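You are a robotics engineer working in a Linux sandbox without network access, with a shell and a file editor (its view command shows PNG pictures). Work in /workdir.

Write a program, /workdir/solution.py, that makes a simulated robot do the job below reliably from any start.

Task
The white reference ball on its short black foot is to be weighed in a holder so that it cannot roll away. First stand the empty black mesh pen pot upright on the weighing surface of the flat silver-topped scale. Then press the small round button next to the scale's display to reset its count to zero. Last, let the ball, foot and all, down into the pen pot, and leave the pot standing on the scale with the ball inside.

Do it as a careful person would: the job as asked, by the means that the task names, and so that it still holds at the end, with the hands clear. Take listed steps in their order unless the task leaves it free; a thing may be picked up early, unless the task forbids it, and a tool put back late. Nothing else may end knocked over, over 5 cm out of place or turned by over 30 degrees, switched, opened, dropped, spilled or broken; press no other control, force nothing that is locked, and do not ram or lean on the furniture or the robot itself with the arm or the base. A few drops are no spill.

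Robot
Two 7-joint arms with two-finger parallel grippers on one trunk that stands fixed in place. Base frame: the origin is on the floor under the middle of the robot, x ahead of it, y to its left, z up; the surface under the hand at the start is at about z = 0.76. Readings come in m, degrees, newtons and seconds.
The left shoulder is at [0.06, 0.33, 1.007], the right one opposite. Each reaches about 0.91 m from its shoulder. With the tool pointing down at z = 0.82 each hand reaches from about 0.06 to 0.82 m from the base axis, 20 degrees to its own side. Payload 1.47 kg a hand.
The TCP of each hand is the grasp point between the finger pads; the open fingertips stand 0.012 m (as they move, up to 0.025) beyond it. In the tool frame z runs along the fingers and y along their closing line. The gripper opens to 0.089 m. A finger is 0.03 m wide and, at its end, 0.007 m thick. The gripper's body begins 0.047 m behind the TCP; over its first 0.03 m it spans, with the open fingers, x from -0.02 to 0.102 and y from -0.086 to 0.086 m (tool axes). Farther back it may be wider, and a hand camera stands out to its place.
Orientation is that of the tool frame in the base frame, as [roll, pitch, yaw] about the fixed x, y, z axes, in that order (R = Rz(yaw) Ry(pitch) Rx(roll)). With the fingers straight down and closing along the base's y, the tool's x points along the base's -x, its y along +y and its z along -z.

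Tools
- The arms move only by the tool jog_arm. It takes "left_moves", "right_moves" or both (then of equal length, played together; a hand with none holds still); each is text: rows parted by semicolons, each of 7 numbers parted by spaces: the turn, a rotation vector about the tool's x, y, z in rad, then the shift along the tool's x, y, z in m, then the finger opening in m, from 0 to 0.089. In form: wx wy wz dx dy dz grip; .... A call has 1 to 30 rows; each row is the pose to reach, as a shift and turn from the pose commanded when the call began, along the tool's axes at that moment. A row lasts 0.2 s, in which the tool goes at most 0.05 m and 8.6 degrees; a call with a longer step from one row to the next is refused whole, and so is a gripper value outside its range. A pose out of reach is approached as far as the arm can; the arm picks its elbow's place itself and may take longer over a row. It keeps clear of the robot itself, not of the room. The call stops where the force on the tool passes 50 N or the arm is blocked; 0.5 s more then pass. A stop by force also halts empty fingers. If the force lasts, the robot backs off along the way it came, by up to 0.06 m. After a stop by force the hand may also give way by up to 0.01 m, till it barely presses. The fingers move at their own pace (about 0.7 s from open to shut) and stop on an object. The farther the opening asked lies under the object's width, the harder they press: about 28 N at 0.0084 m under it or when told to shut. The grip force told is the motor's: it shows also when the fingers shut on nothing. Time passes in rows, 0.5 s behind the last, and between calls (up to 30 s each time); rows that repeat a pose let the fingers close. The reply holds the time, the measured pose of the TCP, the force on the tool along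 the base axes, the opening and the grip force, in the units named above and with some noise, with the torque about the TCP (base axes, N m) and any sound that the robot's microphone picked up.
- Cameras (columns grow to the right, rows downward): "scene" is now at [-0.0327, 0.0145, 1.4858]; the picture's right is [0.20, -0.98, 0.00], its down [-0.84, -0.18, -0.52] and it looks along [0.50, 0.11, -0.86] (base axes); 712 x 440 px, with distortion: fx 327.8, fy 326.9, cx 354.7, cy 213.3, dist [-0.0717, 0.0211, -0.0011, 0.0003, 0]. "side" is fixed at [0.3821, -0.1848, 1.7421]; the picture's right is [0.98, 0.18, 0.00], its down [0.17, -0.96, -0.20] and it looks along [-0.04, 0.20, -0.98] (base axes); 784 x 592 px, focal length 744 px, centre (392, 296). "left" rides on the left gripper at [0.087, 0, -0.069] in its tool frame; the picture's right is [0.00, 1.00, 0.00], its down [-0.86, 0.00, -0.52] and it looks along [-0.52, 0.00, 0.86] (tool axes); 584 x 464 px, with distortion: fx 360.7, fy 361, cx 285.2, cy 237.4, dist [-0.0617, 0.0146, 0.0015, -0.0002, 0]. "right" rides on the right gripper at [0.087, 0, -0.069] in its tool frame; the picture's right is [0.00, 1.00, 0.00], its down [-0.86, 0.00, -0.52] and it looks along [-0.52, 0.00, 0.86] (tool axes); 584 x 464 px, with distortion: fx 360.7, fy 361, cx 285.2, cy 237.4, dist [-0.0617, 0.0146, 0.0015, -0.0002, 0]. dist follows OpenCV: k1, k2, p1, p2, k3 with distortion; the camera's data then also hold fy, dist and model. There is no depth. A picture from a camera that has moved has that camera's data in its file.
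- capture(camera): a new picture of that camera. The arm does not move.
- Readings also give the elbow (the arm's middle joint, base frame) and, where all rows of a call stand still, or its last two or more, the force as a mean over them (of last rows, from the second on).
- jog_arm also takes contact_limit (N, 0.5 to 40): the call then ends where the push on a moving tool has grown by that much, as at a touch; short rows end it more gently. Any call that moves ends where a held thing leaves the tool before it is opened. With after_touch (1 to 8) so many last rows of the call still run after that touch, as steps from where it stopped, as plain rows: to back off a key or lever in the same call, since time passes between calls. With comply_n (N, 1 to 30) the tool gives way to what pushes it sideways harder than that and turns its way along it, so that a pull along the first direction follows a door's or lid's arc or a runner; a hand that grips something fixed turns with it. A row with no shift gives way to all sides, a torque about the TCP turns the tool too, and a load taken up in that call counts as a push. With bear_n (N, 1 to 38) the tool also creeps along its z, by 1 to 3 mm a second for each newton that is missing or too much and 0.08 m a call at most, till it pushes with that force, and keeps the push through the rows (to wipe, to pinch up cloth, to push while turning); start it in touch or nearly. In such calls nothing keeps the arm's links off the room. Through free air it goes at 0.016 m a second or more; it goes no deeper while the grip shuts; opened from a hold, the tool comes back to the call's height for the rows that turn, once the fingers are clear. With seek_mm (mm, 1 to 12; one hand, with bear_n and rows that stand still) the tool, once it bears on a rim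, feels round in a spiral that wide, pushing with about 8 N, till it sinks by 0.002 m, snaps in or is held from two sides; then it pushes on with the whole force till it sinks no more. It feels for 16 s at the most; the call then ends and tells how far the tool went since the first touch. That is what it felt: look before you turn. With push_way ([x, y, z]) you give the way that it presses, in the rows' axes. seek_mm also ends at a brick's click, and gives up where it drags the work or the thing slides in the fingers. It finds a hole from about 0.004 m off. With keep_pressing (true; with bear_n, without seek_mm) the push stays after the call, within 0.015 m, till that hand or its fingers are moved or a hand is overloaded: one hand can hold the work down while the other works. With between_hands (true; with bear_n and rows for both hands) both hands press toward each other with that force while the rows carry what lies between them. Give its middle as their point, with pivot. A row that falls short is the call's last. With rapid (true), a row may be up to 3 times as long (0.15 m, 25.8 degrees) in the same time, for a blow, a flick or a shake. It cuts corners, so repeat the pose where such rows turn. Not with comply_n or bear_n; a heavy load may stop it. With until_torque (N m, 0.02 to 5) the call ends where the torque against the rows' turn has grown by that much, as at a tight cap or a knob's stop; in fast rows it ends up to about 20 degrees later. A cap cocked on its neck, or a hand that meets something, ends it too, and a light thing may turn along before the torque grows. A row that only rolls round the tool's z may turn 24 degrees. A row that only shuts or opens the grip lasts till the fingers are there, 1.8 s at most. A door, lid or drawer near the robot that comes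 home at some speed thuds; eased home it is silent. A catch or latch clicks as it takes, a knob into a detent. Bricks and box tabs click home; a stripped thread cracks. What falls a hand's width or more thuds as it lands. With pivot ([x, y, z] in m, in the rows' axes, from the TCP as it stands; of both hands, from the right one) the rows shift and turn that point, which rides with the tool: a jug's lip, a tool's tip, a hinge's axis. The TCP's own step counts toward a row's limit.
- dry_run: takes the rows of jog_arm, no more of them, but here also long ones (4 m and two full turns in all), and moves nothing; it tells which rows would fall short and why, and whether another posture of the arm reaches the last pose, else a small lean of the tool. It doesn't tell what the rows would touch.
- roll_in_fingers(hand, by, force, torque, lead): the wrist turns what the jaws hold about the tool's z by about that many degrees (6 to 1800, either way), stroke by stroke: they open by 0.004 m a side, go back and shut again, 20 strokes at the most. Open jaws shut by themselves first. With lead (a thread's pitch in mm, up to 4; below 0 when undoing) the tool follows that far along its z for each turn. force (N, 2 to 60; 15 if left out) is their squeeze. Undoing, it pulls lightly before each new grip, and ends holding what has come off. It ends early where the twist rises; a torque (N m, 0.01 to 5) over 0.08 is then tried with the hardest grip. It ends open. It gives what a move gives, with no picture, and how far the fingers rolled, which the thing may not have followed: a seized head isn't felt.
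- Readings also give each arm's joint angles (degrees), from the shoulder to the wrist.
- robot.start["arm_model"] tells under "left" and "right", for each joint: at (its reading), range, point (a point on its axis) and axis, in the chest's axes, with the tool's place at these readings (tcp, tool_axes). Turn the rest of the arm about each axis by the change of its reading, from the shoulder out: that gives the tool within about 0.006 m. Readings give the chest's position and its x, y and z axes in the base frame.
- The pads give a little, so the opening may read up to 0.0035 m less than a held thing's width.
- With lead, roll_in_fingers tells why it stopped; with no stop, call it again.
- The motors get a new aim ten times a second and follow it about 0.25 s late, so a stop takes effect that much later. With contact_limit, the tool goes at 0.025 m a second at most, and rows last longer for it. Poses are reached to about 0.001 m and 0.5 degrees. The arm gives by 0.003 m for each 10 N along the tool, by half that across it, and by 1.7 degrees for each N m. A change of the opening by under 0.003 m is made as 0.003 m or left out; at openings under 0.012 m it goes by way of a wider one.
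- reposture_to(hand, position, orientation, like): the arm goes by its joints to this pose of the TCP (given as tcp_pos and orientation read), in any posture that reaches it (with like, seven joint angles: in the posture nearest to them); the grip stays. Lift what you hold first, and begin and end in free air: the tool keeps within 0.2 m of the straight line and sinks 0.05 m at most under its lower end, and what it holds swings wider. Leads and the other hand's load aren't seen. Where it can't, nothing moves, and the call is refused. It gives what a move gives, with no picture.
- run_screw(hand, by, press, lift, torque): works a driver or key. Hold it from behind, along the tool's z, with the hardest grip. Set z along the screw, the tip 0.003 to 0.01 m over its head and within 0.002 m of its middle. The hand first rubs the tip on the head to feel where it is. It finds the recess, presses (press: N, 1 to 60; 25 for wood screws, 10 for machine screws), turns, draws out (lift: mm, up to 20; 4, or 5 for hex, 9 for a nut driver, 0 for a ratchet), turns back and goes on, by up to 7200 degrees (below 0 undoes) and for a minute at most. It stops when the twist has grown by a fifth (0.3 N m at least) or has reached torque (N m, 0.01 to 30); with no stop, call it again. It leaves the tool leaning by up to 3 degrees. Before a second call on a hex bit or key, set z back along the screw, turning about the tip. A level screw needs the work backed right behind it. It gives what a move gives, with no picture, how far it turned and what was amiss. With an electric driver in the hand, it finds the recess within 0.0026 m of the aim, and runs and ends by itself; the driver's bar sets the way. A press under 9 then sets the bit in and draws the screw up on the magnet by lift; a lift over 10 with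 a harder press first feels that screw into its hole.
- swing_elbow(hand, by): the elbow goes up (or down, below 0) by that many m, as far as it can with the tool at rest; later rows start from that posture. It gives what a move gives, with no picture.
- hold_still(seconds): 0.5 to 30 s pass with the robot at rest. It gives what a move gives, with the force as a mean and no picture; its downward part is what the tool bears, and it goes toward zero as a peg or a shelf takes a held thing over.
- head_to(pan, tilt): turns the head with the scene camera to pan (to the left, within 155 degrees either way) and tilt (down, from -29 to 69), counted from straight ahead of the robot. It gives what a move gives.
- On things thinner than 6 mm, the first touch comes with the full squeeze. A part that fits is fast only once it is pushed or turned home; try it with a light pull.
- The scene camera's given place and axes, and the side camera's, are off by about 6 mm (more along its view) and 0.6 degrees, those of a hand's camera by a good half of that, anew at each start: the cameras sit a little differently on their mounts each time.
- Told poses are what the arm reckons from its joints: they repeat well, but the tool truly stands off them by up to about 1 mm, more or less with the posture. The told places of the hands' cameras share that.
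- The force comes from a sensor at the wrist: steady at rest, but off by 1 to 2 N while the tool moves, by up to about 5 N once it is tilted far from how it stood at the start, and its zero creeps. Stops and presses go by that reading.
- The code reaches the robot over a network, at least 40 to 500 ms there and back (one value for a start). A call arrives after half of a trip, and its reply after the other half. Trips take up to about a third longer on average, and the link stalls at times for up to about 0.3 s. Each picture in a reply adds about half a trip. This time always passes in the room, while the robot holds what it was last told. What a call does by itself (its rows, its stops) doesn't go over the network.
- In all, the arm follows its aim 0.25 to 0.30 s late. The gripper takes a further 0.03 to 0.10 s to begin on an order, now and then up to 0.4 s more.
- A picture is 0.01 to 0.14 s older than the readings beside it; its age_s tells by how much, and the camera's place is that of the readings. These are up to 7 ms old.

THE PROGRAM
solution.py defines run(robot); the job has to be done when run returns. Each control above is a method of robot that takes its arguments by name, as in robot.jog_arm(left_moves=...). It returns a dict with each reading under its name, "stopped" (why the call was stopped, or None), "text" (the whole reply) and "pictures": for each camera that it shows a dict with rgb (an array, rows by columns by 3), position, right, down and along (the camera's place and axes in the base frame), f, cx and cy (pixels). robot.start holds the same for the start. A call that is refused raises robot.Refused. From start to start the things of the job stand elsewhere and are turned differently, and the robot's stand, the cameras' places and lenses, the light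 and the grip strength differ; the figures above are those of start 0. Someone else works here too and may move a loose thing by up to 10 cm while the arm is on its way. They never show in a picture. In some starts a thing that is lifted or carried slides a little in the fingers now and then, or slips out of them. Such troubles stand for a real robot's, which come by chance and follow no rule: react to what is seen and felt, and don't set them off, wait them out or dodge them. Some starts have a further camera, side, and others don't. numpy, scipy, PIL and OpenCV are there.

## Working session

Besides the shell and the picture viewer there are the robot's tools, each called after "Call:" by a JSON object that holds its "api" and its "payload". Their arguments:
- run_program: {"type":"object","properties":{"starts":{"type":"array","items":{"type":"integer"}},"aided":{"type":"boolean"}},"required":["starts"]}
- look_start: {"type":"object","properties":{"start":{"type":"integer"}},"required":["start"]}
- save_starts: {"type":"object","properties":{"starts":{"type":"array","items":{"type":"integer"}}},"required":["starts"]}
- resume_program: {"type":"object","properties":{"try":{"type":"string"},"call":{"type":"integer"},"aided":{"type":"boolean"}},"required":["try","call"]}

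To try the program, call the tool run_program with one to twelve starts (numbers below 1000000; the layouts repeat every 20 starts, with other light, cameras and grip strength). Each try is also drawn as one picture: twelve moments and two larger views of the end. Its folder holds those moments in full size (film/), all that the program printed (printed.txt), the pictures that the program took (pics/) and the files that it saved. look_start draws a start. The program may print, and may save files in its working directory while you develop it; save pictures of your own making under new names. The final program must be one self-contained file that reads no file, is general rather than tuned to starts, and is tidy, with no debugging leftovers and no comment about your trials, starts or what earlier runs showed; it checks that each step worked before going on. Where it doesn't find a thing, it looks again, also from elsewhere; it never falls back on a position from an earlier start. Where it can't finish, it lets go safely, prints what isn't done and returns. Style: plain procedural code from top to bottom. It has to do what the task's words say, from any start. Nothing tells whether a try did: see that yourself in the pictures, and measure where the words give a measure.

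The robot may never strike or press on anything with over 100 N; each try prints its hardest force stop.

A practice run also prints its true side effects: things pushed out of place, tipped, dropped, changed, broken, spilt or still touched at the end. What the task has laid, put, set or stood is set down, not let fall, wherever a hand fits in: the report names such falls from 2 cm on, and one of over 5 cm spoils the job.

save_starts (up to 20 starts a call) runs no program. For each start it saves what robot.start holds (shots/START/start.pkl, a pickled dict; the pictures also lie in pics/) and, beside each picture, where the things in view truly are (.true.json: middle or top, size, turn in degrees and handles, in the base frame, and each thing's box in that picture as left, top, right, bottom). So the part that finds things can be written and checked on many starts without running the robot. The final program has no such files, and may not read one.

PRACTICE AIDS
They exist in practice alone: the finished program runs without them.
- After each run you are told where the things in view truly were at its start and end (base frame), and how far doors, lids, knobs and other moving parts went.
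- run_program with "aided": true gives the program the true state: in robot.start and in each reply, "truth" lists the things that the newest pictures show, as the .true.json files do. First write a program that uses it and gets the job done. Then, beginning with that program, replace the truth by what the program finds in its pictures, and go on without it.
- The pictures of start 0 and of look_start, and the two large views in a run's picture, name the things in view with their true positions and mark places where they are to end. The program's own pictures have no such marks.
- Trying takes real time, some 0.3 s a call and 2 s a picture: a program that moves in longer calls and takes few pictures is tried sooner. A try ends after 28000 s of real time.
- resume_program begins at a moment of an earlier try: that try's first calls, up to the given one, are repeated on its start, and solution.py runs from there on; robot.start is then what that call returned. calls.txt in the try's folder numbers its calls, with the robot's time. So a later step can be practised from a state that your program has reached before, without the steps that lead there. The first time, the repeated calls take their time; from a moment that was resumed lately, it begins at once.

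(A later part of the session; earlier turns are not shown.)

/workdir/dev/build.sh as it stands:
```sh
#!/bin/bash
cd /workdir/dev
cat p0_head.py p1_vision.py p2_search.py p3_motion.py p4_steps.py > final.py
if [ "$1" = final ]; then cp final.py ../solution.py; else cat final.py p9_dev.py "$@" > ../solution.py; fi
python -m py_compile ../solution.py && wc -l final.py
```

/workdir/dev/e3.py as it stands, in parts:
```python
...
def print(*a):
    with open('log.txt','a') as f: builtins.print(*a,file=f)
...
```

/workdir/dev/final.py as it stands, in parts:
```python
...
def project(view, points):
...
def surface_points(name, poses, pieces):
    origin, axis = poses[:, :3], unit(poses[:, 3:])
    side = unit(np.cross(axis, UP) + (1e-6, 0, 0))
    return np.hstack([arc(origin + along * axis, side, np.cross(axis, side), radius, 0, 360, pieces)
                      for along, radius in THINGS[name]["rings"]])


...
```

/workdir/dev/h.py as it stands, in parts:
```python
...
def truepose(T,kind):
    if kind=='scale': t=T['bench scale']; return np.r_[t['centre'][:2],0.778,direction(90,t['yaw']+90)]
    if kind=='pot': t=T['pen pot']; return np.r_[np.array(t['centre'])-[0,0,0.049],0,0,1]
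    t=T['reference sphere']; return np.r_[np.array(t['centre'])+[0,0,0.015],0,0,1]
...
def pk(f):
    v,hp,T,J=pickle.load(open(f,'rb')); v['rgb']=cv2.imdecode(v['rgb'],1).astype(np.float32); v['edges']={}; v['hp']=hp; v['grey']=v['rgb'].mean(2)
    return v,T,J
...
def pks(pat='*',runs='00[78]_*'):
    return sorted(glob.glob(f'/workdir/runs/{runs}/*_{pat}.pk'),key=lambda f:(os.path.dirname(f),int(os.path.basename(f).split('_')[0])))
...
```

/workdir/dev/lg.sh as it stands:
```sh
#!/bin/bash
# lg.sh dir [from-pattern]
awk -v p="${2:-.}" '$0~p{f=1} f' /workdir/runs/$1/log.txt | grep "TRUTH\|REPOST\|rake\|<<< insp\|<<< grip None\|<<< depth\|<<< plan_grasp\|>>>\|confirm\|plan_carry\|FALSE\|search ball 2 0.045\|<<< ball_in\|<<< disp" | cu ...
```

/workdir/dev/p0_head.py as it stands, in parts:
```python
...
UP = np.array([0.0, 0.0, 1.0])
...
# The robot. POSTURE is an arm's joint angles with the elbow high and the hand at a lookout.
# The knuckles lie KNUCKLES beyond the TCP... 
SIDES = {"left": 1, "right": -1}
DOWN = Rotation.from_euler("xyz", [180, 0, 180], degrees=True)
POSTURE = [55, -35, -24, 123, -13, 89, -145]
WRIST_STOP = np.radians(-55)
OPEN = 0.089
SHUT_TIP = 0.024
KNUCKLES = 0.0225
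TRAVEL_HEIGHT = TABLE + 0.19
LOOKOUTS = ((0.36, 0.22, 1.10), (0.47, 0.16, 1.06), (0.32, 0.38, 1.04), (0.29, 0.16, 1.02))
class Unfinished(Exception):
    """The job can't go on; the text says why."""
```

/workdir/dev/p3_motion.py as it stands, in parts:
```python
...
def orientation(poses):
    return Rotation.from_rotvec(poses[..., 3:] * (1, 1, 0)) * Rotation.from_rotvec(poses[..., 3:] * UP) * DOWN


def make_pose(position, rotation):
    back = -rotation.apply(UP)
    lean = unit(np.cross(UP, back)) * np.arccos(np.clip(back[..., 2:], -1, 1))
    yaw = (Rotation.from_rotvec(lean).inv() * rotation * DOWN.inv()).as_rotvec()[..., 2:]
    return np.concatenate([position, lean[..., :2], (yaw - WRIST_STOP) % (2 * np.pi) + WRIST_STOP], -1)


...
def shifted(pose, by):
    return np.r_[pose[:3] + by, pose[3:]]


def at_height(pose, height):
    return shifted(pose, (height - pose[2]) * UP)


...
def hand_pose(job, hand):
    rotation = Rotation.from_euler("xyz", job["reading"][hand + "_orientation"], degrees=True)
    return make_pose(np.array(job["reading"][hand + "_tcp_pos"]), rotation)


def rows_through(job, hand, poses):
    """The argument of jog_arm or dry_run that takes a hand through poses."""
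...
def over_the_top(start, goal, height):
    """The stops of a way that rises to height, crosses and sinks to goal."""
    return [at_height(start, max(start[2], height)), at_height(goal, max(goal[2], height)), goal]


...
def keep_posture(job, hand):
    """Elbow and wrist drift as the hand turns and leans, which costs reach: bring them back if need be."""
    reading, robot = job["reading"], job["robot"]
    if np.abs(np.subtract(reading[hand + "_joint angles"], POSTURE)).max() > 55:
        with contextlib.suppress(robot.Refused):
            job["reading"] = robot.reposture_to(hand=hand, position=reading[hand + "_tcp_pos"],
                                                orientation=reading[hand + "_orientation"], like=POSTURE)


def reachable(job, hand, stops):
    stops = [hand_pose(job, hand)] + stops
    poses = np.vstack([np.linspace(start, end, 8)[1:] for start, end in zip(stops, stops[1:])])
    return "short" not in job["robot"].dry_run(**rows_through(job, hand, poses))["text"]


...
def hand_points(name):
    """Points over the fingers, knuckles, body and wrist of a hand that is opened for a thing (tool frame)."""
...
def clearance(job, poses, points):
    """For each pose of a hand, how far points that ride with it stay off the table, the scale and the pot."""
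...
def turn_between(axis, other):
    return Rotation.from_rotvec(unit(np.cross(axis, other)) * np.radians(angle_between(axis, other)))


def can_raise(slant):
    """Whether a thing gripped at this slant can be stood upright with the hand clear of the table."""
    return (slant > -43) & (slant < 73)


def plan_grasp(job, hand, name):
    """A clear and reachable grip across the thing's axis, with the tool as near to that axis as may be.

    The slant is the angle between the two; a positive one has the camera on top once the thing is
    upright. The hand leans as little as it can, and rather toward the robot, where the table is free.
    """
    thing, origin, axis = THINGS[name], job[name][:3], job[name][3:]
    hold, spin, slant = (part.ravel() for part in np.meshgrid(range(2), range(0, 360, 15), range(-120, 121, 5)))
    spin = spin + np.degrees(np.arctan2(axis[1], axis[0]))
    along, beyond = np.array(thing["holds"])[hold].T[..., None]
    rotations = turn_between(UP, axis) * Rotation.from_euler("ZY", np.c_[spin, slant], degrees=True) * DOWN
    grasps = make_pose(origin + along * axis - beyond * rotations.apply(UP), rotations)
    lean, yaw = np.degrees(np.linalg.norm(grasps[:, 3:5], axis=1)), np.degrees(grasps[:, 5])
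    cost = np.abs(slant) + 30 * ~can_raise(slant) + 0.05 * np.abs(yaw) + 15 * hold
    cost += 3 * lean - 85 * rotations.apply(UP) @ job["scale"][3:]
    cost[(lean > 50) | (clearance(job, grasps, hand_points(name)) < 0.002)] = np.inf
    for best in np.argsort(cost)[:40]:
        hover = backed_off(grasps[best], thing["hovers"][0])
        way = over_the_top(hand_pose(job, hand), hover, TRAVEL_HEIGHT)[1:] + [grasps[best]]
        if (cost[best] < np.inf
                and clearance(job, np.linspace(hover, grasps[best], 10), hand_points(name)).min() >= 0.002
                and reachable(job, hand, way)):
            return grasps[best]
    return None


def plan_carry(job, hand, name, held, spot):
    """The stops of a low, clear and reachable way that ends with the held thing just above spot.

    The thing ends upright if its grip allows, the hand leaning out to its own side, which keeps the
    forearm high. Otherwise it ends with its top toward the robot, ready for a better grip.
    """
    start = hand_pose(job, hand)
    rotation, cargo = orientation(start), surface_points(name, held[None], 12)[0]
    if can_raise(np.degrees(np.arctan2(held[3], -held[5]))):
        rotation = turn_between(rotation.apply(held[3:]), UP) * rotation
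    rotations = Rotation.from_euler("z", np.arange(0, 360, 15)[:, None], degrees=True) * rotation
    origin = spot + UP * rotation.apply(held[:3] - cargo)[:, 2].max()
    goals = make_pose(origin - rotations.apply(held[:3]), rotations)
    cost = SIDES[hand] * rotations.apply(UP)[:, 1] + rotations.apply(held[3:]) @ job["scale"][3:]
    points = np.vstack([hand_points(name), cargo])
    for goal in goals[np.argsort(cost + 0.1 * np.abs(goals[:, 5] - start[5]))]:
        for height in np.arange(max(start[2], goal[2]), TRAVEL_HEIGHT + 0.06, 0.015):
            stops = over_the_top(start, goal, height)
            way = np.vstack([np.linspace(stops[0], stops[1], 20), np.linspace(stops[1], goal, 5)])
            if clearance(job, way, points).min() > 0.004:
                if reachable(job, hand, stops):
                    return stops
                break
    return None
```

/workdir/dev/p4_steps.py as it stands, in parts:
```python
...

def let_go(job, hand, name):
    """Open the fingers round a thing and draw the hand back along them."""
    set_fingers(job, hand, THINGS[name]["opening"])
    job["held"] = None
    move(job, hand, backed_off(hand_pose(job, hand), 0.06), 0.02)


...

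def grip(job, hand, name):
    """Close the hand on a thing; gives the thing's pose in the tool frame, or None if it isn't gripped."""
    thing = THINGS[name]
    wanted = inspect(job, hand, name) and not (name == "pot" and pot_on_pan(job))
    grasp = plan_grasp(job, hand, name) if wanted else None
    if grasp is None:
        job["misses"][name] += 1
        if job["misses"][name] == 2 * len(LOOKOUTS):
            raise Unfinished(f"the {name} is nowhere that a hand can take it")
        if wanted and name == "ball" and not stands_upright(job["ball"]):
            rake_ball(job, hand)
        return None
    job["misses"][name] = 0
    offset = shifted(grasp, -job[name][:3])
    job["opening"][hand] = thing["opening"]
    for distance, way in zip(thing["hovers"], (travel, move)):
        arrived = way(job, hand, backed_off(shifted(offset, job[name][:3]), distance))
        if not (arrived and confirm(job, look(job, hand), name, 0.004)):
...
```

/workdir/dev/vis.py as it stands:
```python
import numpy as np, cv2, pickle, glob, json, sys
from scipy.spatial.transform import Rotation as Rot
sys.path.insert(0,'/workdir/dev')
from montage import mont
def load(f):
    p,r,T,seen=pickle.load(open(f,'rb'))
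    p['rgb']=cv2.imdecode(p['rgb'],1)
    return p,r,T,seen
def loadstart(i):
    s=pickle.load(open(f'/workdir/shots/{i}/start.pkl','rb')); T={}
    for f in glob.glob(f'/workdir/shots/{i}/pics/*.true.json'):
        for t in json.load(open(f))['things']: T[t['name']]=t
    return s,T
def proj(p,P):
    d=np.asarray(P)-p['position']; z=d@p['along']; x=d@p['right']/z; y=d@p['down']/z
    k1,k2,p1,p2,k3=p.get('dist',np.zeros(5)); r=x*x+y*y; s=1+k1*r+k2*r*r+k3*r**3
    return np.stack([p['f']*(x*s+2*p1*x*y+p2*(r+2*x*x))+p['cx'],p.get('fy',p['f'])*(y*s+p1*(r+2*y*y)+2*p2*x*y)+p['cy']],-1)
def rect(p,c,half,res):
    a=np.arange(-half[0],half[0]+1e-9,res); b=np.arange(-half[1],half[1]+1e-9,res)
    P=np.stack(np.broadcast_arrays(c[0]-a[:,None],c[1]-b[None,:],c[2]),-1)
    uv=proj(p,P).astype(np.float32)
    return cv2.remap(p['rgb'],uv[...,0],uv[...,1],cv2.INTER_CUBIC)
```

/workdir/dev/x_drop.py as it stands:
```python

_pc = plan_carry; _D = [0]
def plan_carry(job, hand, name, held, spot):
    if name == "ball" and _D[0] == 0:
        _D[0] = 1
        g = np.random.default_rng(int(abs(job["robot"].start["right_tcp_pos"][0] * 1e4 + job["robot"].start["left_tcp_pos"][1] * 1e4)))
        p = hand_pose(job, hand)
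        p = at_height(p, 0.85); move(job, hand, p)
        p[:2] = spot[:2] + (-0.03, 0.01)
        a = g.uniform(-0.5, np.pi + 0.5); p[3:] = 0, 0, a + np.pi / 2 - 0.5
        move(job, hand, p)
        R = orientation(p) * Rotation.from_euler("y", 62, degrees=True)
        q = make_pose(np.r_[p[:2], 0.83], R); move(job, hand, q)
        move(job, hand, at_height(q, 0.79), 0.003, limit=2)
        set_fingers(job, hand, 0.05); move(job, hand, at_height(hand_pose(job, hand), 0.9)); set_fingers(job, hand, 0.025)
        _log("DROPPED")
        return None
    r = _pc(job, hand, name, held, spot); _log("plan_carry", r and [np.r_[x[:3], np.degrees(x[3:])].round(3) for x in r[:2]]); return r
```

View /workdir/runs/018_start42/film.png

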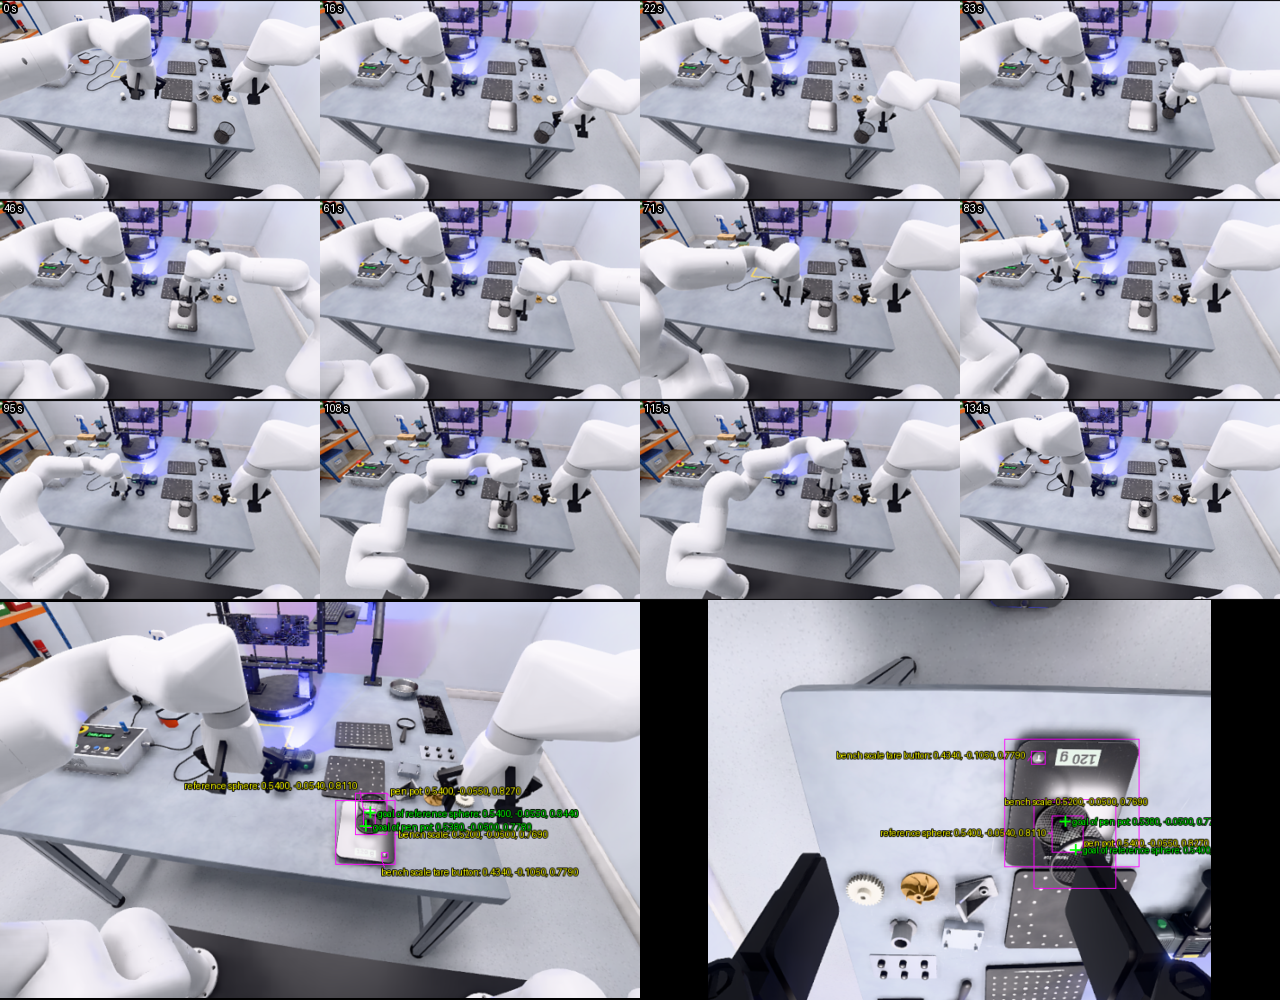

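```bash
cd /workdir/dev; cat > t.py <<'E'
exec(open('h.py').read())
import json
from PIL import Image
ims=[]
for f in pks('*_left','018_start42'):
    if 'inspect' in f or (f.endswith('survey_left.pk') and os.path.basename(f).startswith('01')):
        v,T,J=pk(f); im=v['rgb'].astype(np.uint8).copy(); S=truepose(T,'scale')
        for x in (0,.05,.1,.15):
            for y in (.15,.2,.25,.3,.35,.4):
                u=project(v,S[:3]+[x,y,-.018]); cv2.circle(im,(int(u[0]),int(u[1])),2,(255,0,0) if x!=.1 else (0,160,0),-1)
        ims.append(im); print(f,v['hp'][:3])
print({k:(np.array(t.get('centre',t.get('top')))-S[:3]*[1,1,0],t.get('size')) for k,t in T.items()})
Image.fromarray(np.hstack(ims[:3])).save('/workdir/tmp/a.png')
for i in range(20):
    s=json.load(open(f'/workdir/shots/{i}/pics/000_scene.true.json')); s=s['things'] if isinstance(s,dict) else s
    T={}
    for g in glob.glob(f'/workdir/shots/{i}/pics/*.true.json'):
        s=json.load(open(g)); s=s['things'] if isinstance(s,dict) else s
        T.update({t['name']:t for t in s})
    c=np.array(T['bench scale']['centre']); print(i,*[(np.array(T[k]['centre'])-c)[:2] if k in T else None for k in('reference sphere','pen pot')])
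E
python t.py
```

```text
/workdir/runs/018_start42/01_survey_left.pk [0.36 0.22 1.1 ]
/workdir/runs/018_start42/17_inspect_left.pk [0.569 0.402 0.96 ]
/workdir/runs/018_start42/18_inspect_left.pk [0.568 0.313 0.961]
{'pen pot': (array([ 0.02 , -0.005,  0.827]), [0.08, 0.08, 0.098]), 'bench scale pan': (array([0.018, 0.   , 0.778]), [0.146, 0.14]), 'bench scale tare button': (array([-0.086, -0.055,  0.779]), None), 'reference sphere': (array([0.088, 0.413, 0.789]), [0.032, 0.032, 0.059]), 'bench scale': (array([0.   , 0.   , 0.769]), [0.17, 0.22, 0.018]), 'broken bronze impeller': (array([ 0.175, -0.23 ,  0.774]), [0.07, 0.07, 0.028]), 'nylon gear': (array([ 0.18 , -0.33 ,  0.773]), [0.067, 0.067, 0.026]), 'cast bracket': (array([ 0.18 , -0.125,  0.785]), [0.07, 0.05, 0.05]), 'chipped flanged bush': (array([ 0.292, -0.27 ,  0.78 ]), [0.056, 0.052, 0.04]), 'polished mould insert': (array([ 0.3  , -0.15 ,  0.775]), [0.08, 0.06, 0.031]), 'target plate': (array([0.24 , 0.05 , 0.764]), [0.22, 0.22, 0.008]), 'magnetic target': (array([ 0.408, -0.328,  0.769]), [0.016, 0.016, 0.012]), 'steel keeper plate': (array([ 0.43 , -0.28 ,  0.761]), [0.15, 0.09, 0.003]), 'scan button': (array([0.245, 0.233, 0.789]), None), 'scanner tool head': (array([0.229, 0.319, 0.792]), [0.23, 0.2, 0.064]), 'scanner lead': (array([0.323, 0.685, 0.767]), None)}
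0 [-0.138  0.131] [-0.013 -0.192]
1 [-0.008  0.19 ] [ 0.023 -0.261]
2 [0.088 0.413] [-0.116 -0.22 ]
3 [0.033 0.371] [-0.116 -0.339]
4 [-0.117  0.232] [-0.103 -0.345]
5 [-0.134  0.224] [-0.009 -0.277]
6 [-0.016  0.258] [-0.117 -0.195]
7 [-0.093  0.226] [-0.082 -0.199]
8 [-0.087  0.152] [-0.128 -0.331]
9 [-0.148  0.168] [-0.007 -0.272]
10 [0.045 0.245] [ 0.032 -0.247]
11 [-0.108  0.226] [-0.036 -0.31 ]Traceback (most recent call last):
  File "/workdir/dev/t.py", line 20, in <module>
    c=np.array(T['bench scale']['centre']); print(i,*[(np.array(T[k]['centre'])-c)[:2] if k in T else None for k in('reference sphere','pen pot')])
               ~^^^^^^^^^^^^^^^
KeyError: 'bench scale'
```

View /workdir/tmp/a.png

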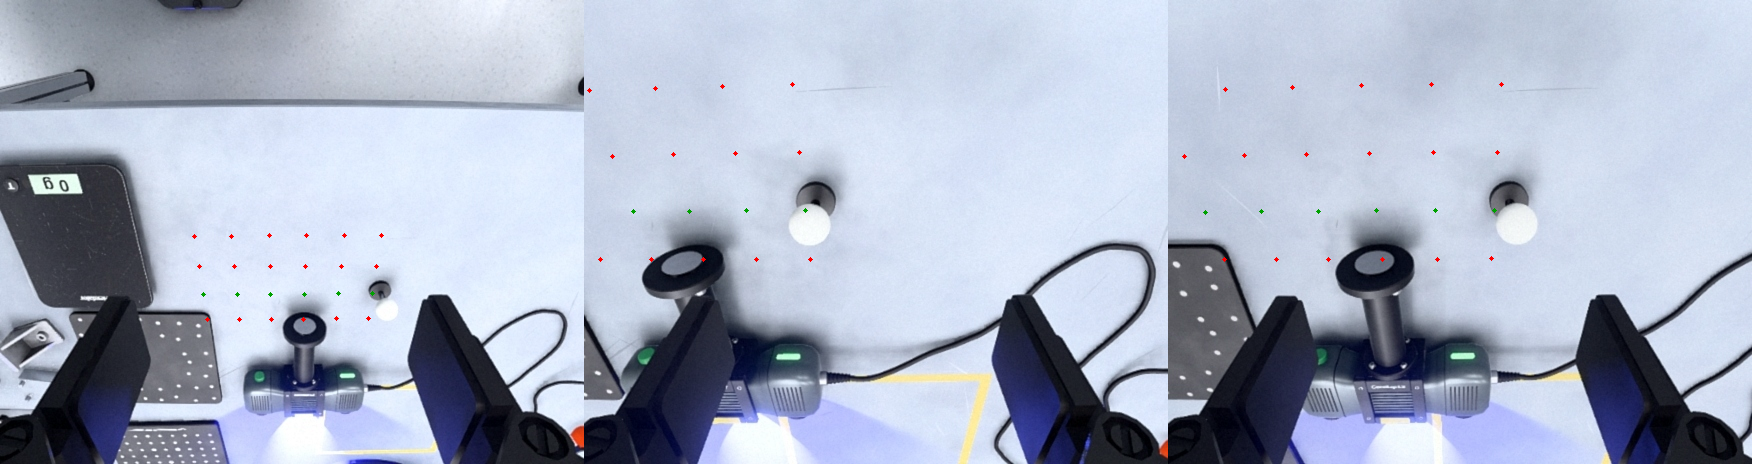

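```bash
cd /workdir/dev; python - <<'E'
def sub(f,a,b):
    s=open(f).read(); assert s.count(a)==1,(f,a,s.count(a)); open(f,'w').write(s.replace(a,b))
sub('p0_head.py','''# The knuckles lie KNUCKLES beyond the TCP... ''','''# The shut fingertips stand SHUT_TIP past the TCP; the knuckles, too wide to enter the pot, lie KNUCKLES behind it.''')
sub('p3_motion.py','''def reachable(job, hand, stops):
    stops = [hand_pose(job, hand)] + stops
    poses = np.vstack([np.linspace(start, end, 8)[1:] for start, end in zip(stops, stops[1:])])
    return "short" not in job["robot"].dry_run(**rows_through(job, hand, poses))["text"]
''','''def way_through(stops, pieces):
    return np.vstack([np.linspace(start, end, pieces + 1)[1:] for start, end in zip(stops, stops[1:])])


def reachable(job, hand, stops):
    poses = way_through([hand_pose(job, hand)] + stops, 7)
    return "short" not in job["robot"].dry_run(**rows_through(job, hand, poses))["text"]
''')
s=open('p3_motion.py').read()
i=s.index('def plan_carry')
s=s[:i]+'''def plan_carry(job, hand, name, held, spot):
    """The stops of a low, clear and reachable way that ends with the held thing just above spot.

    What lies farther off than spot is first drawn toward the robot, away from the things at the back.
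    The thing ends upright if its grip allows, the hand leaning out to its own side, which keeps the
    forearm high. Otherwise it ends with its top toward the robot, ready for a better grip.
    """
    start, ahead = hand_pose(job, hand), job["scale"][3:]
    drawn = shifted(start, -max((start[:3] - spot) @ ahead, 0) * ahead)
    rotation, cargo = orientation(start), surface_points(name, held[None], 12)[0]
    if can_raise(np.degrees(np.arctan2(held[3], -held[5]))):
        rotation = turn_between(rotation.apply(held[3:]), UP) * rotation
    rotations = Rotation.from_euler("z", np.arange(0, 360, 15)[:, None], degrees=True) * rotation
    origin = spot + UP * rotation.apply(held[:3] - cargo)[:, 2].max()
    goals = make_pose(origin - rotations.apply(held[:3]), rotations)
    cost = SIDES[hand] * rotations.apply(UP)[:, 1] + rotations.apply(held[3:]) @ ahead
    for goal in goals[np.argsort(cost + 0.1 * np.abs(goals[:, 5] - start[5]))]:
        for height in np.arange(max(start[2], goal[2]), TRAVEL_HEIGHT + 0.06, 0.015):
            stops = [at_height(start, height)] + over_the_top(drawn, goal, height)
            if clearance(job, way_through(stops, 20), np.vstack([hand_points(name), cargo])).min() > 0.004:
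                if reachable(job, hand, stops):
                    return stops
                break
    return None
'''
open('p3_motion.py','w').write(s)
sub('p3_motion.py','''    cost = np.abs(slant) + 30 * ~can_raise(slant) + 0.05 * np.abs(yaw) + 15 * hold
    cost += 3 * lean - 85 * rotations.apply(UP) @ job["scale"][3:]
''','''    cost = np.abs(slant) + 30 * ~can_raise(slant) + 3 * lean - 85 * rotations.apply(UP) @ job["scale"][3:]
    cost += 15 * hold + 0.05 * np.abs(yaw - 45 * (job["misses"][name] % 3))
''')
sub('p3_motion.py','''    upright. The hand leans as little as it can, and rather toward the robot, where the table is free.
''','''    upright. The hand leans as little as it can, and rather toward the robot, where the table is free.
    After a miss it tries another yaw.
''')
sub('p4_steps.py','''        job["misses"][name] += 1
        if job["misses"][name] == 2 * len(LOOKOUTS):
            raise Unfinished(f"the {name} is nowhere that a hand can take it")
        if wanted''','''        count_miss(job, name)
        if wanted''')
sub('p4_steps.py','''        return None
    job["misses"][name] = 0
    offset''','''        return None
    offset''')
sub('p4_steps.py','''        let_go(job, hand, name)
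        return None
    job["held"] = hand, name
''','''        let_go(job, hand, name)
        count_miss(job, name)
        return None
    job["held"], job["misses"][name] = (hand, name), 0
''')
sub('p4_steps.py','''def grip(job, hand, name):''','''def count_miss(job, name):
    job["misses"][name] += 1
    if job["misses"][name] == 2 * len(LOOKOUTS):
        raise Unfinished(f"the {name} is nowhere that a hand can take it")


def grip(job, hand, name):''')
E
./build.sh; awk 'length>120{print FILENAME": "FNR": "length}' final.py; python -m pyflakes final.py 2>&1 | head
```

```text
893 final.py
python3.13: No module named pyflakes
```

```bash
cd /workdir/dev; ./build.sh x_drop.py
```

```text
893 final.py
```

Call:
{"api": "run_program", "payload": {"starts": [68,62,51,52,53,54,55,56], "aided": true}}

```text
start 68: the program ran to its end; ended at 247 s after 134 calls; force stops 0; side effects: none; picture: runs/019_start68/film.png
truly, at the start (base frame, m): pen pot middle [0.342, -0.381, 0.809], turned -133.0 degrees; bench scale pan top [0.488, -0.05, 0.778], turned -90.0 degrees; bench scale tare button middle [0.384, -0.105, 0.779], slid to -0.0 (shut 0.0, open 0.002); reference sphere middle [0.383, 0.102, 0.789], turned -61.0 degrees; bench scale middle [0.47, -0.05, 0.769], turned -90.0 degrees
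truly, at the end (base frame, m): pen pot middle [0.486, -0.047, 0.827], turned -132.0 degrees; bench scale pan top [0.488, -0.05, 0.778], turned -90.0 degrees; bench scale tare button middle [0.384, -0.105, 0.779], slid to -0.0 (shut 0.0, open 0.002); reference sphere middle [0.485, -0.044, 0.811], turned -151.0 degrees; bench scale middle [0.47, -0.05, 0.769], turned -90.0 degrees; cast bracket middle [0.65, -0.175, 0.785], turned -70.0 degrees; broken bronze impeller middle [0.645, -0.28, 0.774], turned -90.0 degrees
truly, parts that move: bench scale tare button slides from 0 (shut) to 2 (open) mm: -0 at the start, -0 to 1.7 on the way, -0 at the end; scan button slides from 0 (shut) to 3 (open) mm: -0 at the start, -0 to -0 on the way, -0 at the end
Done: the pot stands on the zeroed scale with the ball inside.

start 62: the program ran to its end; ended at 396 s after 221 calls; force stops 0; side effects: none; picture: runs/019_start62/film.png
truly, at the start (base frame, m): pen pot middle [0.404, -0.27, 0.809], turned -164.0 degrees; bench scale pan top [0.538, -0.05, 0.778], turned -90.0 degrees; bench scale tare button middle [0.434, -0.105, 0.779], slid to -0.0 (shut 0.0, open 0.002); reference sphere middle [0.608, 0.363, 0.789], turned 156.0 degrees; bench scale middle [0.52, -0.05, 0.769], turned -90.0 degrees
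truly, at the end (base frame, m): pen pot middle [0.534, -0.048, 0.827], turned -162.0 degrees; bench scale pan top [0.538, -0.05, 0.778], turned -90.0 degrees; bench scale tare button middle [0.434, -0.105, 0.779], slid to -0.0 (shut 0.0, open 0.002); reference sphere middle [0.527, -0.05, 0.811], turned 106.0 degrees; bench scale middle [0.52, -0.05, 0.769], turned -90.0 degrees
truly, parts that move: bench scale tare button slides from 0 (shut) to 2 (open) mm: -0 at the start, -0 to 1.5 on the way, -0 at the end; scan button slides from 0 (shut) to 3 (open) mm: -0 at the start, -0 to -0 on the way, -0 at the end
Done: the pot stands on the zeroed scale with the ball inside.

start 51: the program ran to its end; ended at 304 s after 175 calls; force stops 0; side effects: none; picture: runs/019_start51/film.png
truly, at the start (base frame, m): pen pot middle [0.434, -0.31, 0.809], turned -71.0 degrees; bench scale pan top [0.488, 0.0, 0.778], turned -90.0 degrees; bench scale tare button middle [0.384, -0.055, 0.779], slid to -0.0 (shut 0.0, open 0.002); reference sphere middle [0.362, 0.226, 0.789], turned -72.0 degrees; bench scale middle [0.47, 0.0, 0.769], turned -90.0 degrees; broken bronze impeller middle [0.645, -0.23, 0.774], turned -90.0 degrees; nylon gear middle [0.65, -0.33, 0.773], turned -90.0 degrees; cast bracket middle [0.65, -0.125, 0.785], turned -70.0 degrees
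truly, at the end (base frame, m): pen pot middle [0.487, 0.002, 0.827], turned -71.0 degrees; bench scale pan top [0.488, 0.0, 0.778], turned -90.0 degrees; bench scale tare button middle [0.384, -0.055, 0.779], slid to -0.0 (shut 0.0, open 0.002); reference sphere middle [0.486, 0.002, 0.811], turned 168.0 degrees; bench scale middle [0.47, 0.0, 0.769], turned -90.0 degrees; broken bronze impeller middle [0.645, -0.23, 0.774], turned -90.0 degrees; cast bracket middle [0.65, -0.125, 0.785], turned -70.0 degrees
truly, parts that move: bench scale tare button slides from 0 (shut) to 2 (open) mm: -0 at the start, -0 to 1.5 on the way, -0 at the end; scan button slides from 0 (shut) to 3 (open) mm: -0 at the start, -0 to -0 on the way, -0 at the end
Done: the pot stands on the zeroed scale with the ball inside.

start 52: the program ran to its end; ended at 226 s after 136 calls; force stops 0; side effects: none; picture: runs/019_start52/film.png
truly, at the start (base frame, m): pen pot middle [0.57, -0.342, 0.809], turned -164.0 degrees; bench scale pan top [0.588, 0.0, 0.778], turned -90.0 degrees; bench scale tare button middle [0.484, -0.055, 0.779], slid to -0.0 (shut 0.0, open 0.002); reference sphere middle [0.539, 0.29, 0.789], turned 109.0 degrees; bench scale middle [0.57, 0.0, 0.769], turned -90.0 degrees
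truly, at the end (base frame, m): pen pot middle [0.588, -0.004, 0.827], turned -164.0 degrees; bench scale pan top [0.588, 0.0, 0.778], turned -90.0 degrees; bench scale tare button middle [0.484, -0.055, 0.779], slid to -0.0 (shut 0.0, open 0.002); reference sphere middle [0.589, 0.002, 0.811], turned -24.0 degrees; bench scale middle [0.57, 0.0, 0.769], turned -90.0 degrees
truly, parts that move: bench scale tare button slides from 0 (shut) to 2 (open) mm: -0 at the start, -0 to 1.6 on the way, -0 at the end; scan button slides from 0 (shut) to 3 (open) mm: -0 at the start, -0 to -0 on the way, -0 at the end
Done: the pot stands on the zeroed scale with the ball inside.

start 53: the program ran to its end; ended at 239 s after 149 calls; force stops 0; side effects: none; picture: runs/019_start53/film.png
truly, at the start (base frame, m): pen pot middle [0.584, -0.208, 0.809], turned -78.0 degrees; bench scale pan top [0.588, -0.05, 0.778], turned -90.0 degrees; bench scale tare button middle [0.484, -0.105, 0.779], slid to -0.0 (shut 0.0, open 0.002); reference sphere middle [0.497, 0.159, 0.789], turned -121.0 degrees; bench scale middle [0.57, -0.05, 0.769], turned -90.0 degrees
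truly, at the end (base frame, m): pen pot middle [0.591, -0.049, 0.827], turned -74.0 degrees; bench scale pan top [0.588, -0.05, 0.778], turned -90.0 degrees; bench scale tare button middle [0.484, -0.105, 0.779], slid to -0.0 (shut 0.0, open 0.002); reference sphere middle [0.591, -0.049, 0.811], turned 145.0 degrees; bench scale middle [0.57, -0.05, 0.769], turned -90.0 degrees
truly, parts that move: bench scale tare button slides from 0 (shut) to 2 (open) mm: -0 at the start, -0 to 1.5 on the way, -0 at the end; scan button slides from 0 (shut) to 3 (open) mm: -0 at the start, -0 to -0 on the way, -0 at the end
Done: the pot stands on the zeroed scale with the ball inside.

start 54: the program ran to its end; ended at 208 s after 136 calls; force stops 0; side effects: none; picture: runs/019_start54/film.png
truly, at the start (base frame, m): pen pot middle [0.414, -0.241, 0.809], turned -64.0 degrees; bench scale pan top [0.538, 0.0, 0.778], turned -90.0 degrees; bench scale tare button middle [0.434, -0.055, 0.779], slid to -0.0 (shut 0.0, open 0.002); reference sphere middle [0.376, 0.167, 0.789], turned -56.0 degrees; bench scale middle [0.52, 0.0, 0.769], turned -90.0 degrees; broken bronze impeller middle [0.695, -0.23, 0.774], turned -90.0 degrees; nylon gear middle [0.7, -0.33, 0.773], turned -90.0 degrees; cast bracket middle [0.7, -0.125, 0.785], turned -70.0 degrees
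truly, at the end (base frame, m): pen pot middle [0.537, 0.0, 0.827], turned -64.0 degrees; bench scale pan top [0.538, 0.0, 0.778], turned -90.0 degrees; bench scale tare button middle [0.434, -0.055, 0.779], slid to -0.0 (shut 0.0, open 0.002); reference sphere middle [0.538, 0.0, 0.811], turned -145.0 degrees; bench scale middle [0.52, 0.0, 0.769], turned -90.0 degrees
truly, parts that move: bench scale tare button slides from 0 (shut) to 2 (open) mm: -0 at the start, -0 to 1.6 on the way, -0 at the end; scan button slides from 0 (shut) to 3 (open) mm: -0 at the start, -0 to -0 on the way, -0 at the end
Done: the pot stands on the zeroed scale with the ball inside.

start 55: the program ran to its end; ended at 307 s after 139 calls; force stops 0; side effects: none; picture: runs/019_start55/film.png
truly, at the start (base frame, m): pen pot middle [0.472, -0.355, 0.809], turned 59.0 degrees; bench scale pan top [0.538, -0.05, 0.778], turned -90.0 degrees; bench scale tare button middle [0.434, -0.105, 0.779], slid to -0.0 (shut 0.0, open 0.002); reference sphere middle [0.562, 0.193, 0.789], turned 42.0 degrees; bench scale middle [0.52, -0.05, 0.769], turned -90.0 degrees; nylon gear middle [0.7, -0.38, 0.773], turned -90.0 degrees; broken bronze impeller middle [0.695, -0.28, 0.774], turned -90.0 degrees
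truly, at the end (base frame, m): pen pot middle [0.539, -0.048, 0.827], turned 58.0 degrees; bench scale pan top [0.538, -0.05, 0.778], turned -90.0 degrees; bench scale tare button middle [0.434, -0.105, 0.779], slid to -0.0 (shut 0.0, open 0.002); reference sphere middle [0.538, -0.044, 0.811], turned -71.0 degrees; bench scale middle [0.52, -0.05, 0.769], turned -90.0 degrees
truly, parts that move: bench scale tare button slides from 0 (shut) to 2 (open) mm: -0 at the start, -0 to 1.5 on the way, -0 at the end; scan button slides from 0 (shut) to 3 (open) mm: -0 at the start, -0 to -0 on the way, -0 at the end
Done: the pot stands on the zeroed scale with the ball inside.

start 56: the program ran to its end; ended at 237 s after 136 calls; force stops 0; side effects: none; picture: runs/019_start56/film.png
truly, at the start (base frame, m): pen pot middle [0.59, -0.33, 0.809], turned 126.0 degrees; bench scale pan top [0.588, -0.05, 0.778], turned -90.0 degrees; bench scale tare button middle [0.484, -0.105, 0.779], slid to -0.0 (shut 0.0, open 0.002); reference sphere middle [0.506, 0.079, 0.789], turned -38.0 degrees; bench scale middle [0.57, -0.05, 0.769], turned -90.0 degrees
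truly, at the end (base frame, m): pen pot middle [0.585, -0.045, 0.827], turned 126.0 degrees; bench scale pan top [0.588, -0.05, 0.778], turned -90.0 degrees; bench scale tare button middle [0.484, -0.105, 0.779], slid to -0.0 (shut 0.0, open 0.002); reference sphere middle [0.585, -0.046, 0.811], turned -147.0 degrees; bench scale middle [0.57, -0.05, 0.769], turned -90.0 degrees
truly, parts that move: bench scale tare button slides from 0 (shut) to 2 (open) mm: -0 at the start, -0 to 1.5 on the way, -0 at the end; scan button slides from 0 (shut) to 3 (open) mm: -0 at the start, -0 to -0 on the way, -0 at the end
Done: the pot stands on the zeroed scale with the ball inside.
```

```bash
cd /workdir; for s in 68 62 51 52 53 54 55 56; do echo == $s; grep "END\|blocked\|REPOST\|rake" runs/019_start$s/log.txt | cut -c1-150; done; ./dev/lg.sh 019_start62 . 150 | grep -v "inspect True\|>>> lower\|depth_in\|confirm scale" | head -70
```

```text
== 68
  11.6 REPOSTURE right [-57.5, -55.0, 43.3, 120.0, 35.1, 103.2, 160.1] [53.5, -34.0, -23.0, 122.8, -12.8, 89.0, -145.6] None
 246.8 END []
== 62
 395.5 END []
== 51
 231.6 REPOSTURE left [-13.7, -34.1, 23.6, 122.8, 12.9, 89.0, -174.0] [54.2, -34.0, -23.5, 122.7, -13.0, 89.1, -145.1] None
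 303.5 END []
== 52
  11.0 REPOSTURE right [-49.7, -49.5, 41.8, 120.8, 30.6, 98.9, 165.7] [53.5, -33.8, -23.2, 122.7, -12.7, 89.0, -145.6] None
 125.2 REPOSTURE left [137.3, -85.6, -35.1, 114.6, -54.7, 135.4, -90.8] [54.4, -34.2, -23.5, 122.8, -13.2, 89.2, -145.6] None
 226.2 END []
== 53
 129.8 REPOSTURE left [-64.2, -4.7, 79.2, 95.9, -175.2, -85.3, 14.9] [55.0, -33.8, -24.2, 122.1, -13.1, 89.8, -144.8] None
 189.6 REPOSTURE left [-84.5, 53.9, 137.3, 120.5, -34.2, 101.8, -121.2] [54.3, -34.5, -23.8, 123.0, -13.3, 88.8, -145.4] None
 239.1 END []
== 54
 208.1 END []
== 55
  11.4 REPOSTURE right [-49.5, -49.6, 41.5, 121.0, 30.6, 98.9, 165.7] [54.0, -34.1, -23.4, 122.9, -12.9, 89.0, -145.3] None
 166.7 REPOSTURE left [163.3, 35.0, -154.6, 122.9, 14.3, 89.2, -175.6] [54.3, -34.2, -23.7, 122.8, -13.1, 89.0, -145.7] None
 306.5 END []
== 56
 127.3 REPOSTURE left [163.5, 34.8, -154.6, 122.8, 14.0, 89.3, -175.7] [54.2, -34.2, -23.5, 123.0, -13.2, 88.9, -145.6] None
 236.5 END []
   6.5 >>> stand_pot
  19.4 <<< plan_grasp [ 0.4013 -0.2704  0.828   0.     -0.      0.    ]
  23.6    TRUTH pen pot [0.418, -0.332, 0.809] tilt 0
  23.6   confirm pot fit -0.06 moved [-1.4 -2.9] err [-18.1  58.7  -0. ] tilt 0/0
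  23.6 <<< grip None
  27.2    TRUTH pen pot [0.426, -0.363, 0.809] tilt 0
  27.2 >>> stand_pot
  38.5 <<< plan_grasp [ 0.4235 -0.3635  0.828   0.     -0.      0.    ]
  42.5   confirm pot fit 0.48 moved [1.7 1. ] err [-0.8  0.5 -0. ] tilt 0/0
  44.2   confirm pot fit 0.42 moved [0.2 0.1] err [-0.6  0.6 -0. ] tilt 0/0
  50.4 plan_carry [array([ 0.425, -0.363,  0.857,  0.2  ,  0.001,  0.4  ]), array([ 0.425, -0.363,  0.857,  0.2  ,  0.001,  0.4  ])]
  55.3    TRUTH pen pot [0.534, -0.201, 0.809] tilt 0
  55.3 >>> set_down
  57.1 move r [ 0.5338 -0.2013  0.8585] [ 0. -0.  0.] miss [ 0.3  0.3 78.5] lim 3 F [0.3, 0.3, 0.1] w 0.0779 j [ 126  -45 -100  118  -50   64 -131] FA
  64.2 >>> stand_pot
  75.1 <<< plan_grasp [ 0.5309 -0.2018  0.828   0.     -0.      0.    ]
  79.2   confirm pot fit 0.48 moved [1.8 0.7] err [-1.2  0.9 -0. ] tilt 0/0
  80.8   confirm pot fit 0.39 moved [0.2 0.1] err [-1.1  1.  -0. ] tilt 0/0
  87.2 plan_carry [array([ 0.533, -0.201,  0.858, -0.3  , -0.099, -0.1  ]), array([ 0.533, -0.201,  0.858, -0.3  , -0.099, -0.1  ])]
  89.2    TRUTH pen pot [0.534, -0.202, 0.839] tilt 0
  97.3    TRUTH pen pot [0.534, -0.049, 0.84] tilt 0
  97.3 >>> set_down
 100.1 move r [ 0.5336 -0.0479  0.8463] [-0. -0. -0.] miss [ 0.5  0.8 66.3] lim 3 F [-0.1, -0.1, 0.4] w 0.0785 j [ 154  -50 -108  103  -53   68 -116] 
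 107.0    TRUTH pen pot [0.535, -0.049, 0.827] tilt 0
 107.0 >>> zero_scale
 122.1 move r [ 0.4332 -0.1051  0.8038] [ 0. -0. -0.] miss [0.7 0.1 8.8] lim 8 F [-0.2, -0.7, 2.5] w 0.0 j [ 135  -41 -102  132  -54   52 -111] FALSE 
 127.6 <<< display_shows_zero True
 146.5 <<< plan_grasp [ 0.6051  0.362   0.82    0.     -0.      0.    ]
 150.9   confirm ball fit 0.56 moved [ 0.3 -0.1] err [-2.6 -1.1  0.5] tilt 0/0
 152.7   confirm ball fit 0.58 moved [0.4 0.1] err [-2.3 -1.   0.5] tilt 0/0
 167.9 move l [0.5055 0.1083 0.8033] [-53.  32.  60.] miss [-0.1 -0.5 13.3] lim 2 F [-0.2, -0.3, -0.3] w 0.0297 j [ 132  -72 -114  104   -6   63 -107]
 172.2 >>> set_down
 180.8    TRUTH reference sphere [0.502, 0.08, 0.775] tilt 91
 204.6   search ball 2 0.045 True fit 0.37 [ 0.5088  0.0939  0.77    0.4685  0.8832 -0.0231] err [-0.3  0.6 -4.7] tilt 91/91 1.8s
 204.6 <<< plan_grasp [ 0.5089  0.0942  0.791  -0.0204  0.0108  4.2247]
 218.0   confirm ball fit 0.26 moved [ 0.7 -0.2] err [0.5 0.4 0.8] tilt 91/91
 219.7   confirm ball fit 0.35 moved [0.5 1.1] err [0.9 1.5 0.8] tilt 91/91
 225.4 plan_carry [array([  0.51 ,   0.095,   0.836,  -0.934,   0.166, 241.502]), array([  0.51 ,   0.095,   0.836,  -0.934,   0.166, 241.502])]
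 237.0 >>> set_down
 240.3 move l [0.5363 0.0992 0.7912] [ 0. -1.  2.] miss [ 0.7  0.4 11.2] lim 3 F [-0.2, 0.2, 0.5] w 0.029 j [ 144  -65 -102  110  -70   71 -110] FALSE
 247.0    TRUTH reference sphere [0.555, 0.1, 0.775] tilt 91
 267.0   search ball 2 0.045 True fit 0.51 [ 0.5391  0.1001  0.7724 -0.9996 -0.0149 -0.0232] err [-0.9  0.4 -2.2] tilt 91/91 1.5s
 267.0 <<< plan_grasp [ 0.5334  0.1     0.7899  0.0056 -0.3722  0.0149]
 273.5   confirm ball fit 0.36 moved [-2.4 -0.4] err [-3.3 -0.   0.8] tilt 91/91
 275.2   confirm ball fit 0.37 moved [-1.1 -0. ] err [-4.4 -0.1  0.8] tilt 91/91
 280.4 plan_carry [array([  0.529,   0.099,   0.841,   0.476, -21.395,   1.019]), array([  0.529,   0.099,   0.841,   0.476, -21.395,   1.019])]
 287.8 >>> set_down
 290.9 move l [0.5359 0.1131 0.8151] [-70.  -1.  91.] miss [-0.1  0.5 35.1] lim 3 F [0.3, -0.2, 1.1] w 0.029 j [ 110  -99 -105  123  -40   36  -75] FA
 300.6    TRUTH reference sphere [0.536, 0.098, 0.789] tilt 0
 312.8 <<< plan_grasp [ 0.5331  0.098   0.82    0.     -0.      0.    ]
 317.6   confirm ball fit 0.54 moved [ 0.3 -0.1] err [-2.5 -0.1  0.5] tilt 0/0
 319.3   confirm ball fit 0.55 moved [ 0.1 -0.1] err [-2.4 -0.1  0.5] tilt 0/0
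 324.5 plan_carry [array([ 0.533,  0.098,  0.85 , -0.1  ,  0.001, -0.4  ]), array([ 0.533,  0.098,  0.85 , -0.1  ,  0.001, -0.4  ])]
 326.7 move l [0.5332 0.098  0.8499] [-0.  0. -0.] miss [ 0.3 -0.4 -0.3] lim None F [0.2, 0.3, 0.0] w 0.0257 j [ 142  -61  -96  108  -64   77 -115] FA
 326.7 >>> set_down
 333.4    TRUTH reference sphere [0.538, 0.092, 0.789] tilt 0
 347.7 <<< plan_grasp [ 0.5346  0.0916  0.82    0.     -0.      0.    ]
 351.9   confirm ball fit 0.56 moved [0.8 0.1] err [-2.5 -0.3  0.5] tilt 0/0
 353.6   confirm ball fit 0.53 moved [-0.3 -0.3] err [-2.8 -0.6  0.5] tilt 0/0
 359.3 plan_carry [array([ 0.536,  0.092,  0.851, -0.   ,  0.   , -0.1  ]), array([ 0.536,  0.092,  0.851, -0.   ,  0.   , -0.1  ])]
 362.4    TRUTH reference sphere [0.539, 0.099, 0.819] tilt 0
 366.2    TRUTH reference sphere [0.53, -0.046, 0.923] tilt 0
 366.2   confirm pot fit 0.27 moved [ 2.9 -3.3] err [-3.4  0.2  0. ] tilt 0/0
 371.5 move l [ 0.5316 -0.0483  0.8541] [-0.  0. -0.] miss [ 0.   0.5 10.6] lim 2 F [0.5, 0.1, -1.1] w 0.029 j [ 170  -63 -104   87  -62   79 -109] FA
 378.4    TRUTH reference sphere [0.527, -0.05, 0.811] tilt 0
 395.5 <<< ball_in_pot True
```

```bash
cd /workdir/dev; python - <<'E'
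def sub(f,a,b,n=1):
    s=open(f).read(); assert s.count(a)==n,(f,a,s.count(a)); open(f,'w').write(s.replace(a,b))
sub('p0_head.py','POSTURE = [55, -35, -24, 123, -13, 89, -145]\nWRIST_STOP = np.radians(-55)','POSTURE = [30, -31, -8, 123, -4, 87, -156]\nWRIST_STOP = np.radians(-25)')
sub('p3_motion.py','POSTURE)).max() > 55','POSTURE)).max() > 25')
sub('p3_motion.py','def make_pose(position, rotation):','def make_pose(hand, position, rotation):')
sub('p3_motion.py','''    return np.concatenate([position, lean[..., :2], (yaw - WRIST_STOP) % (2 * np.pi) + WRIST_STOP], -1)
''','''    yaw = SIDES[hand] * ((SIDES[hand] * yaw - WRIST_STOP) % (2 * np.pi) + WRIST_STOP)
    return np.concatenate([position, lean[..., :2], yaw], -1)
''')
sub('p3_motion.py','make_pose(np.array(','make_pose(hand, np.array(')
sub('p3_motion.py','make_pose(origin','make_pose(hand, origin',2)
sub('p3_motion.py','np.degrees(grasps[:, 5])\n','SIDES[hand] * np.degrees(grasps[:, 5])\n')
sub('x_drop.py','make_pose(np.r_','make_pose(hand, np.r_')
sub('x_drop.py','a = g.uniform(-0.5, np.pi + 0.5); p[3:] = 0, 0, a + np.pi / 2 - 0.5','a = g.uniform(-0.9, np.pi + 0.5); p[3:] = 0, 0, a + np.pi / 2 - 0.5')
E
./build.sh x_drop.py;  awk 'length>120{print FILENAME": "FNR": "length}' final.py; grep -n "move r" ../runs/018_start40/log.txt | cut -c1-150 | head -5; python - <<'E'
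import pickle,numpy as np
m=pickle.load(open('/workdir/shots/0/start.pkl','rb'))['arm_model']
print(m['left']['axis'][6],m['right']['axis'][6])
E
```

```text
894 final.py
2:   2.7 move r [ 0.3595 -0.2198  1.0996] [ 0.  0. -0.] miss [-0.5  0.2 -0.4] lim None F [0.0, 0.1, 0.3] w 0.0887 j [  64  -37  -30  122  -17   91 -14
15:  18.2 move r [ 0.4663 -0.2354  0.9599] [-0.  0.  0.] miss [ 0.3 -0.2 -0.1] lim None F [0.4, -0.2, -0.1] w 0.0887 j [  69  -15  -52  128  -14   63 
17:  20.5 move r [ 0.4658 -0.1446  0.9612] [ 0. -0. -0.] miss [-0.2  0.6  1.2] lim None F [0.1, -0.6, 0.6] w 0.0887 j [  74   -6  -48  123   -5   61 -
22:  24.2 move r [ 0.5072 -0.1917  0.9493] [0. 0. 0.] miss [ 0.7 -0.3 -0.7] lim None F [0.2, 0.1, 0.3] w 0.0887 j [  69    2  -53  119    2   60 -164]
23:  25.4 move r [ 0.5066 -0.1913  0.9175] [-0. -0.  0.] miss [ 0.1  0.1 -0.5] lim None F [0.4, 0.0, 0.0] w 0.0887 j [  68    5  -52  122    4   55 -1
[0.0002, 0.0003, 1.0] [0.0005, -0.0009, -1.0]
```

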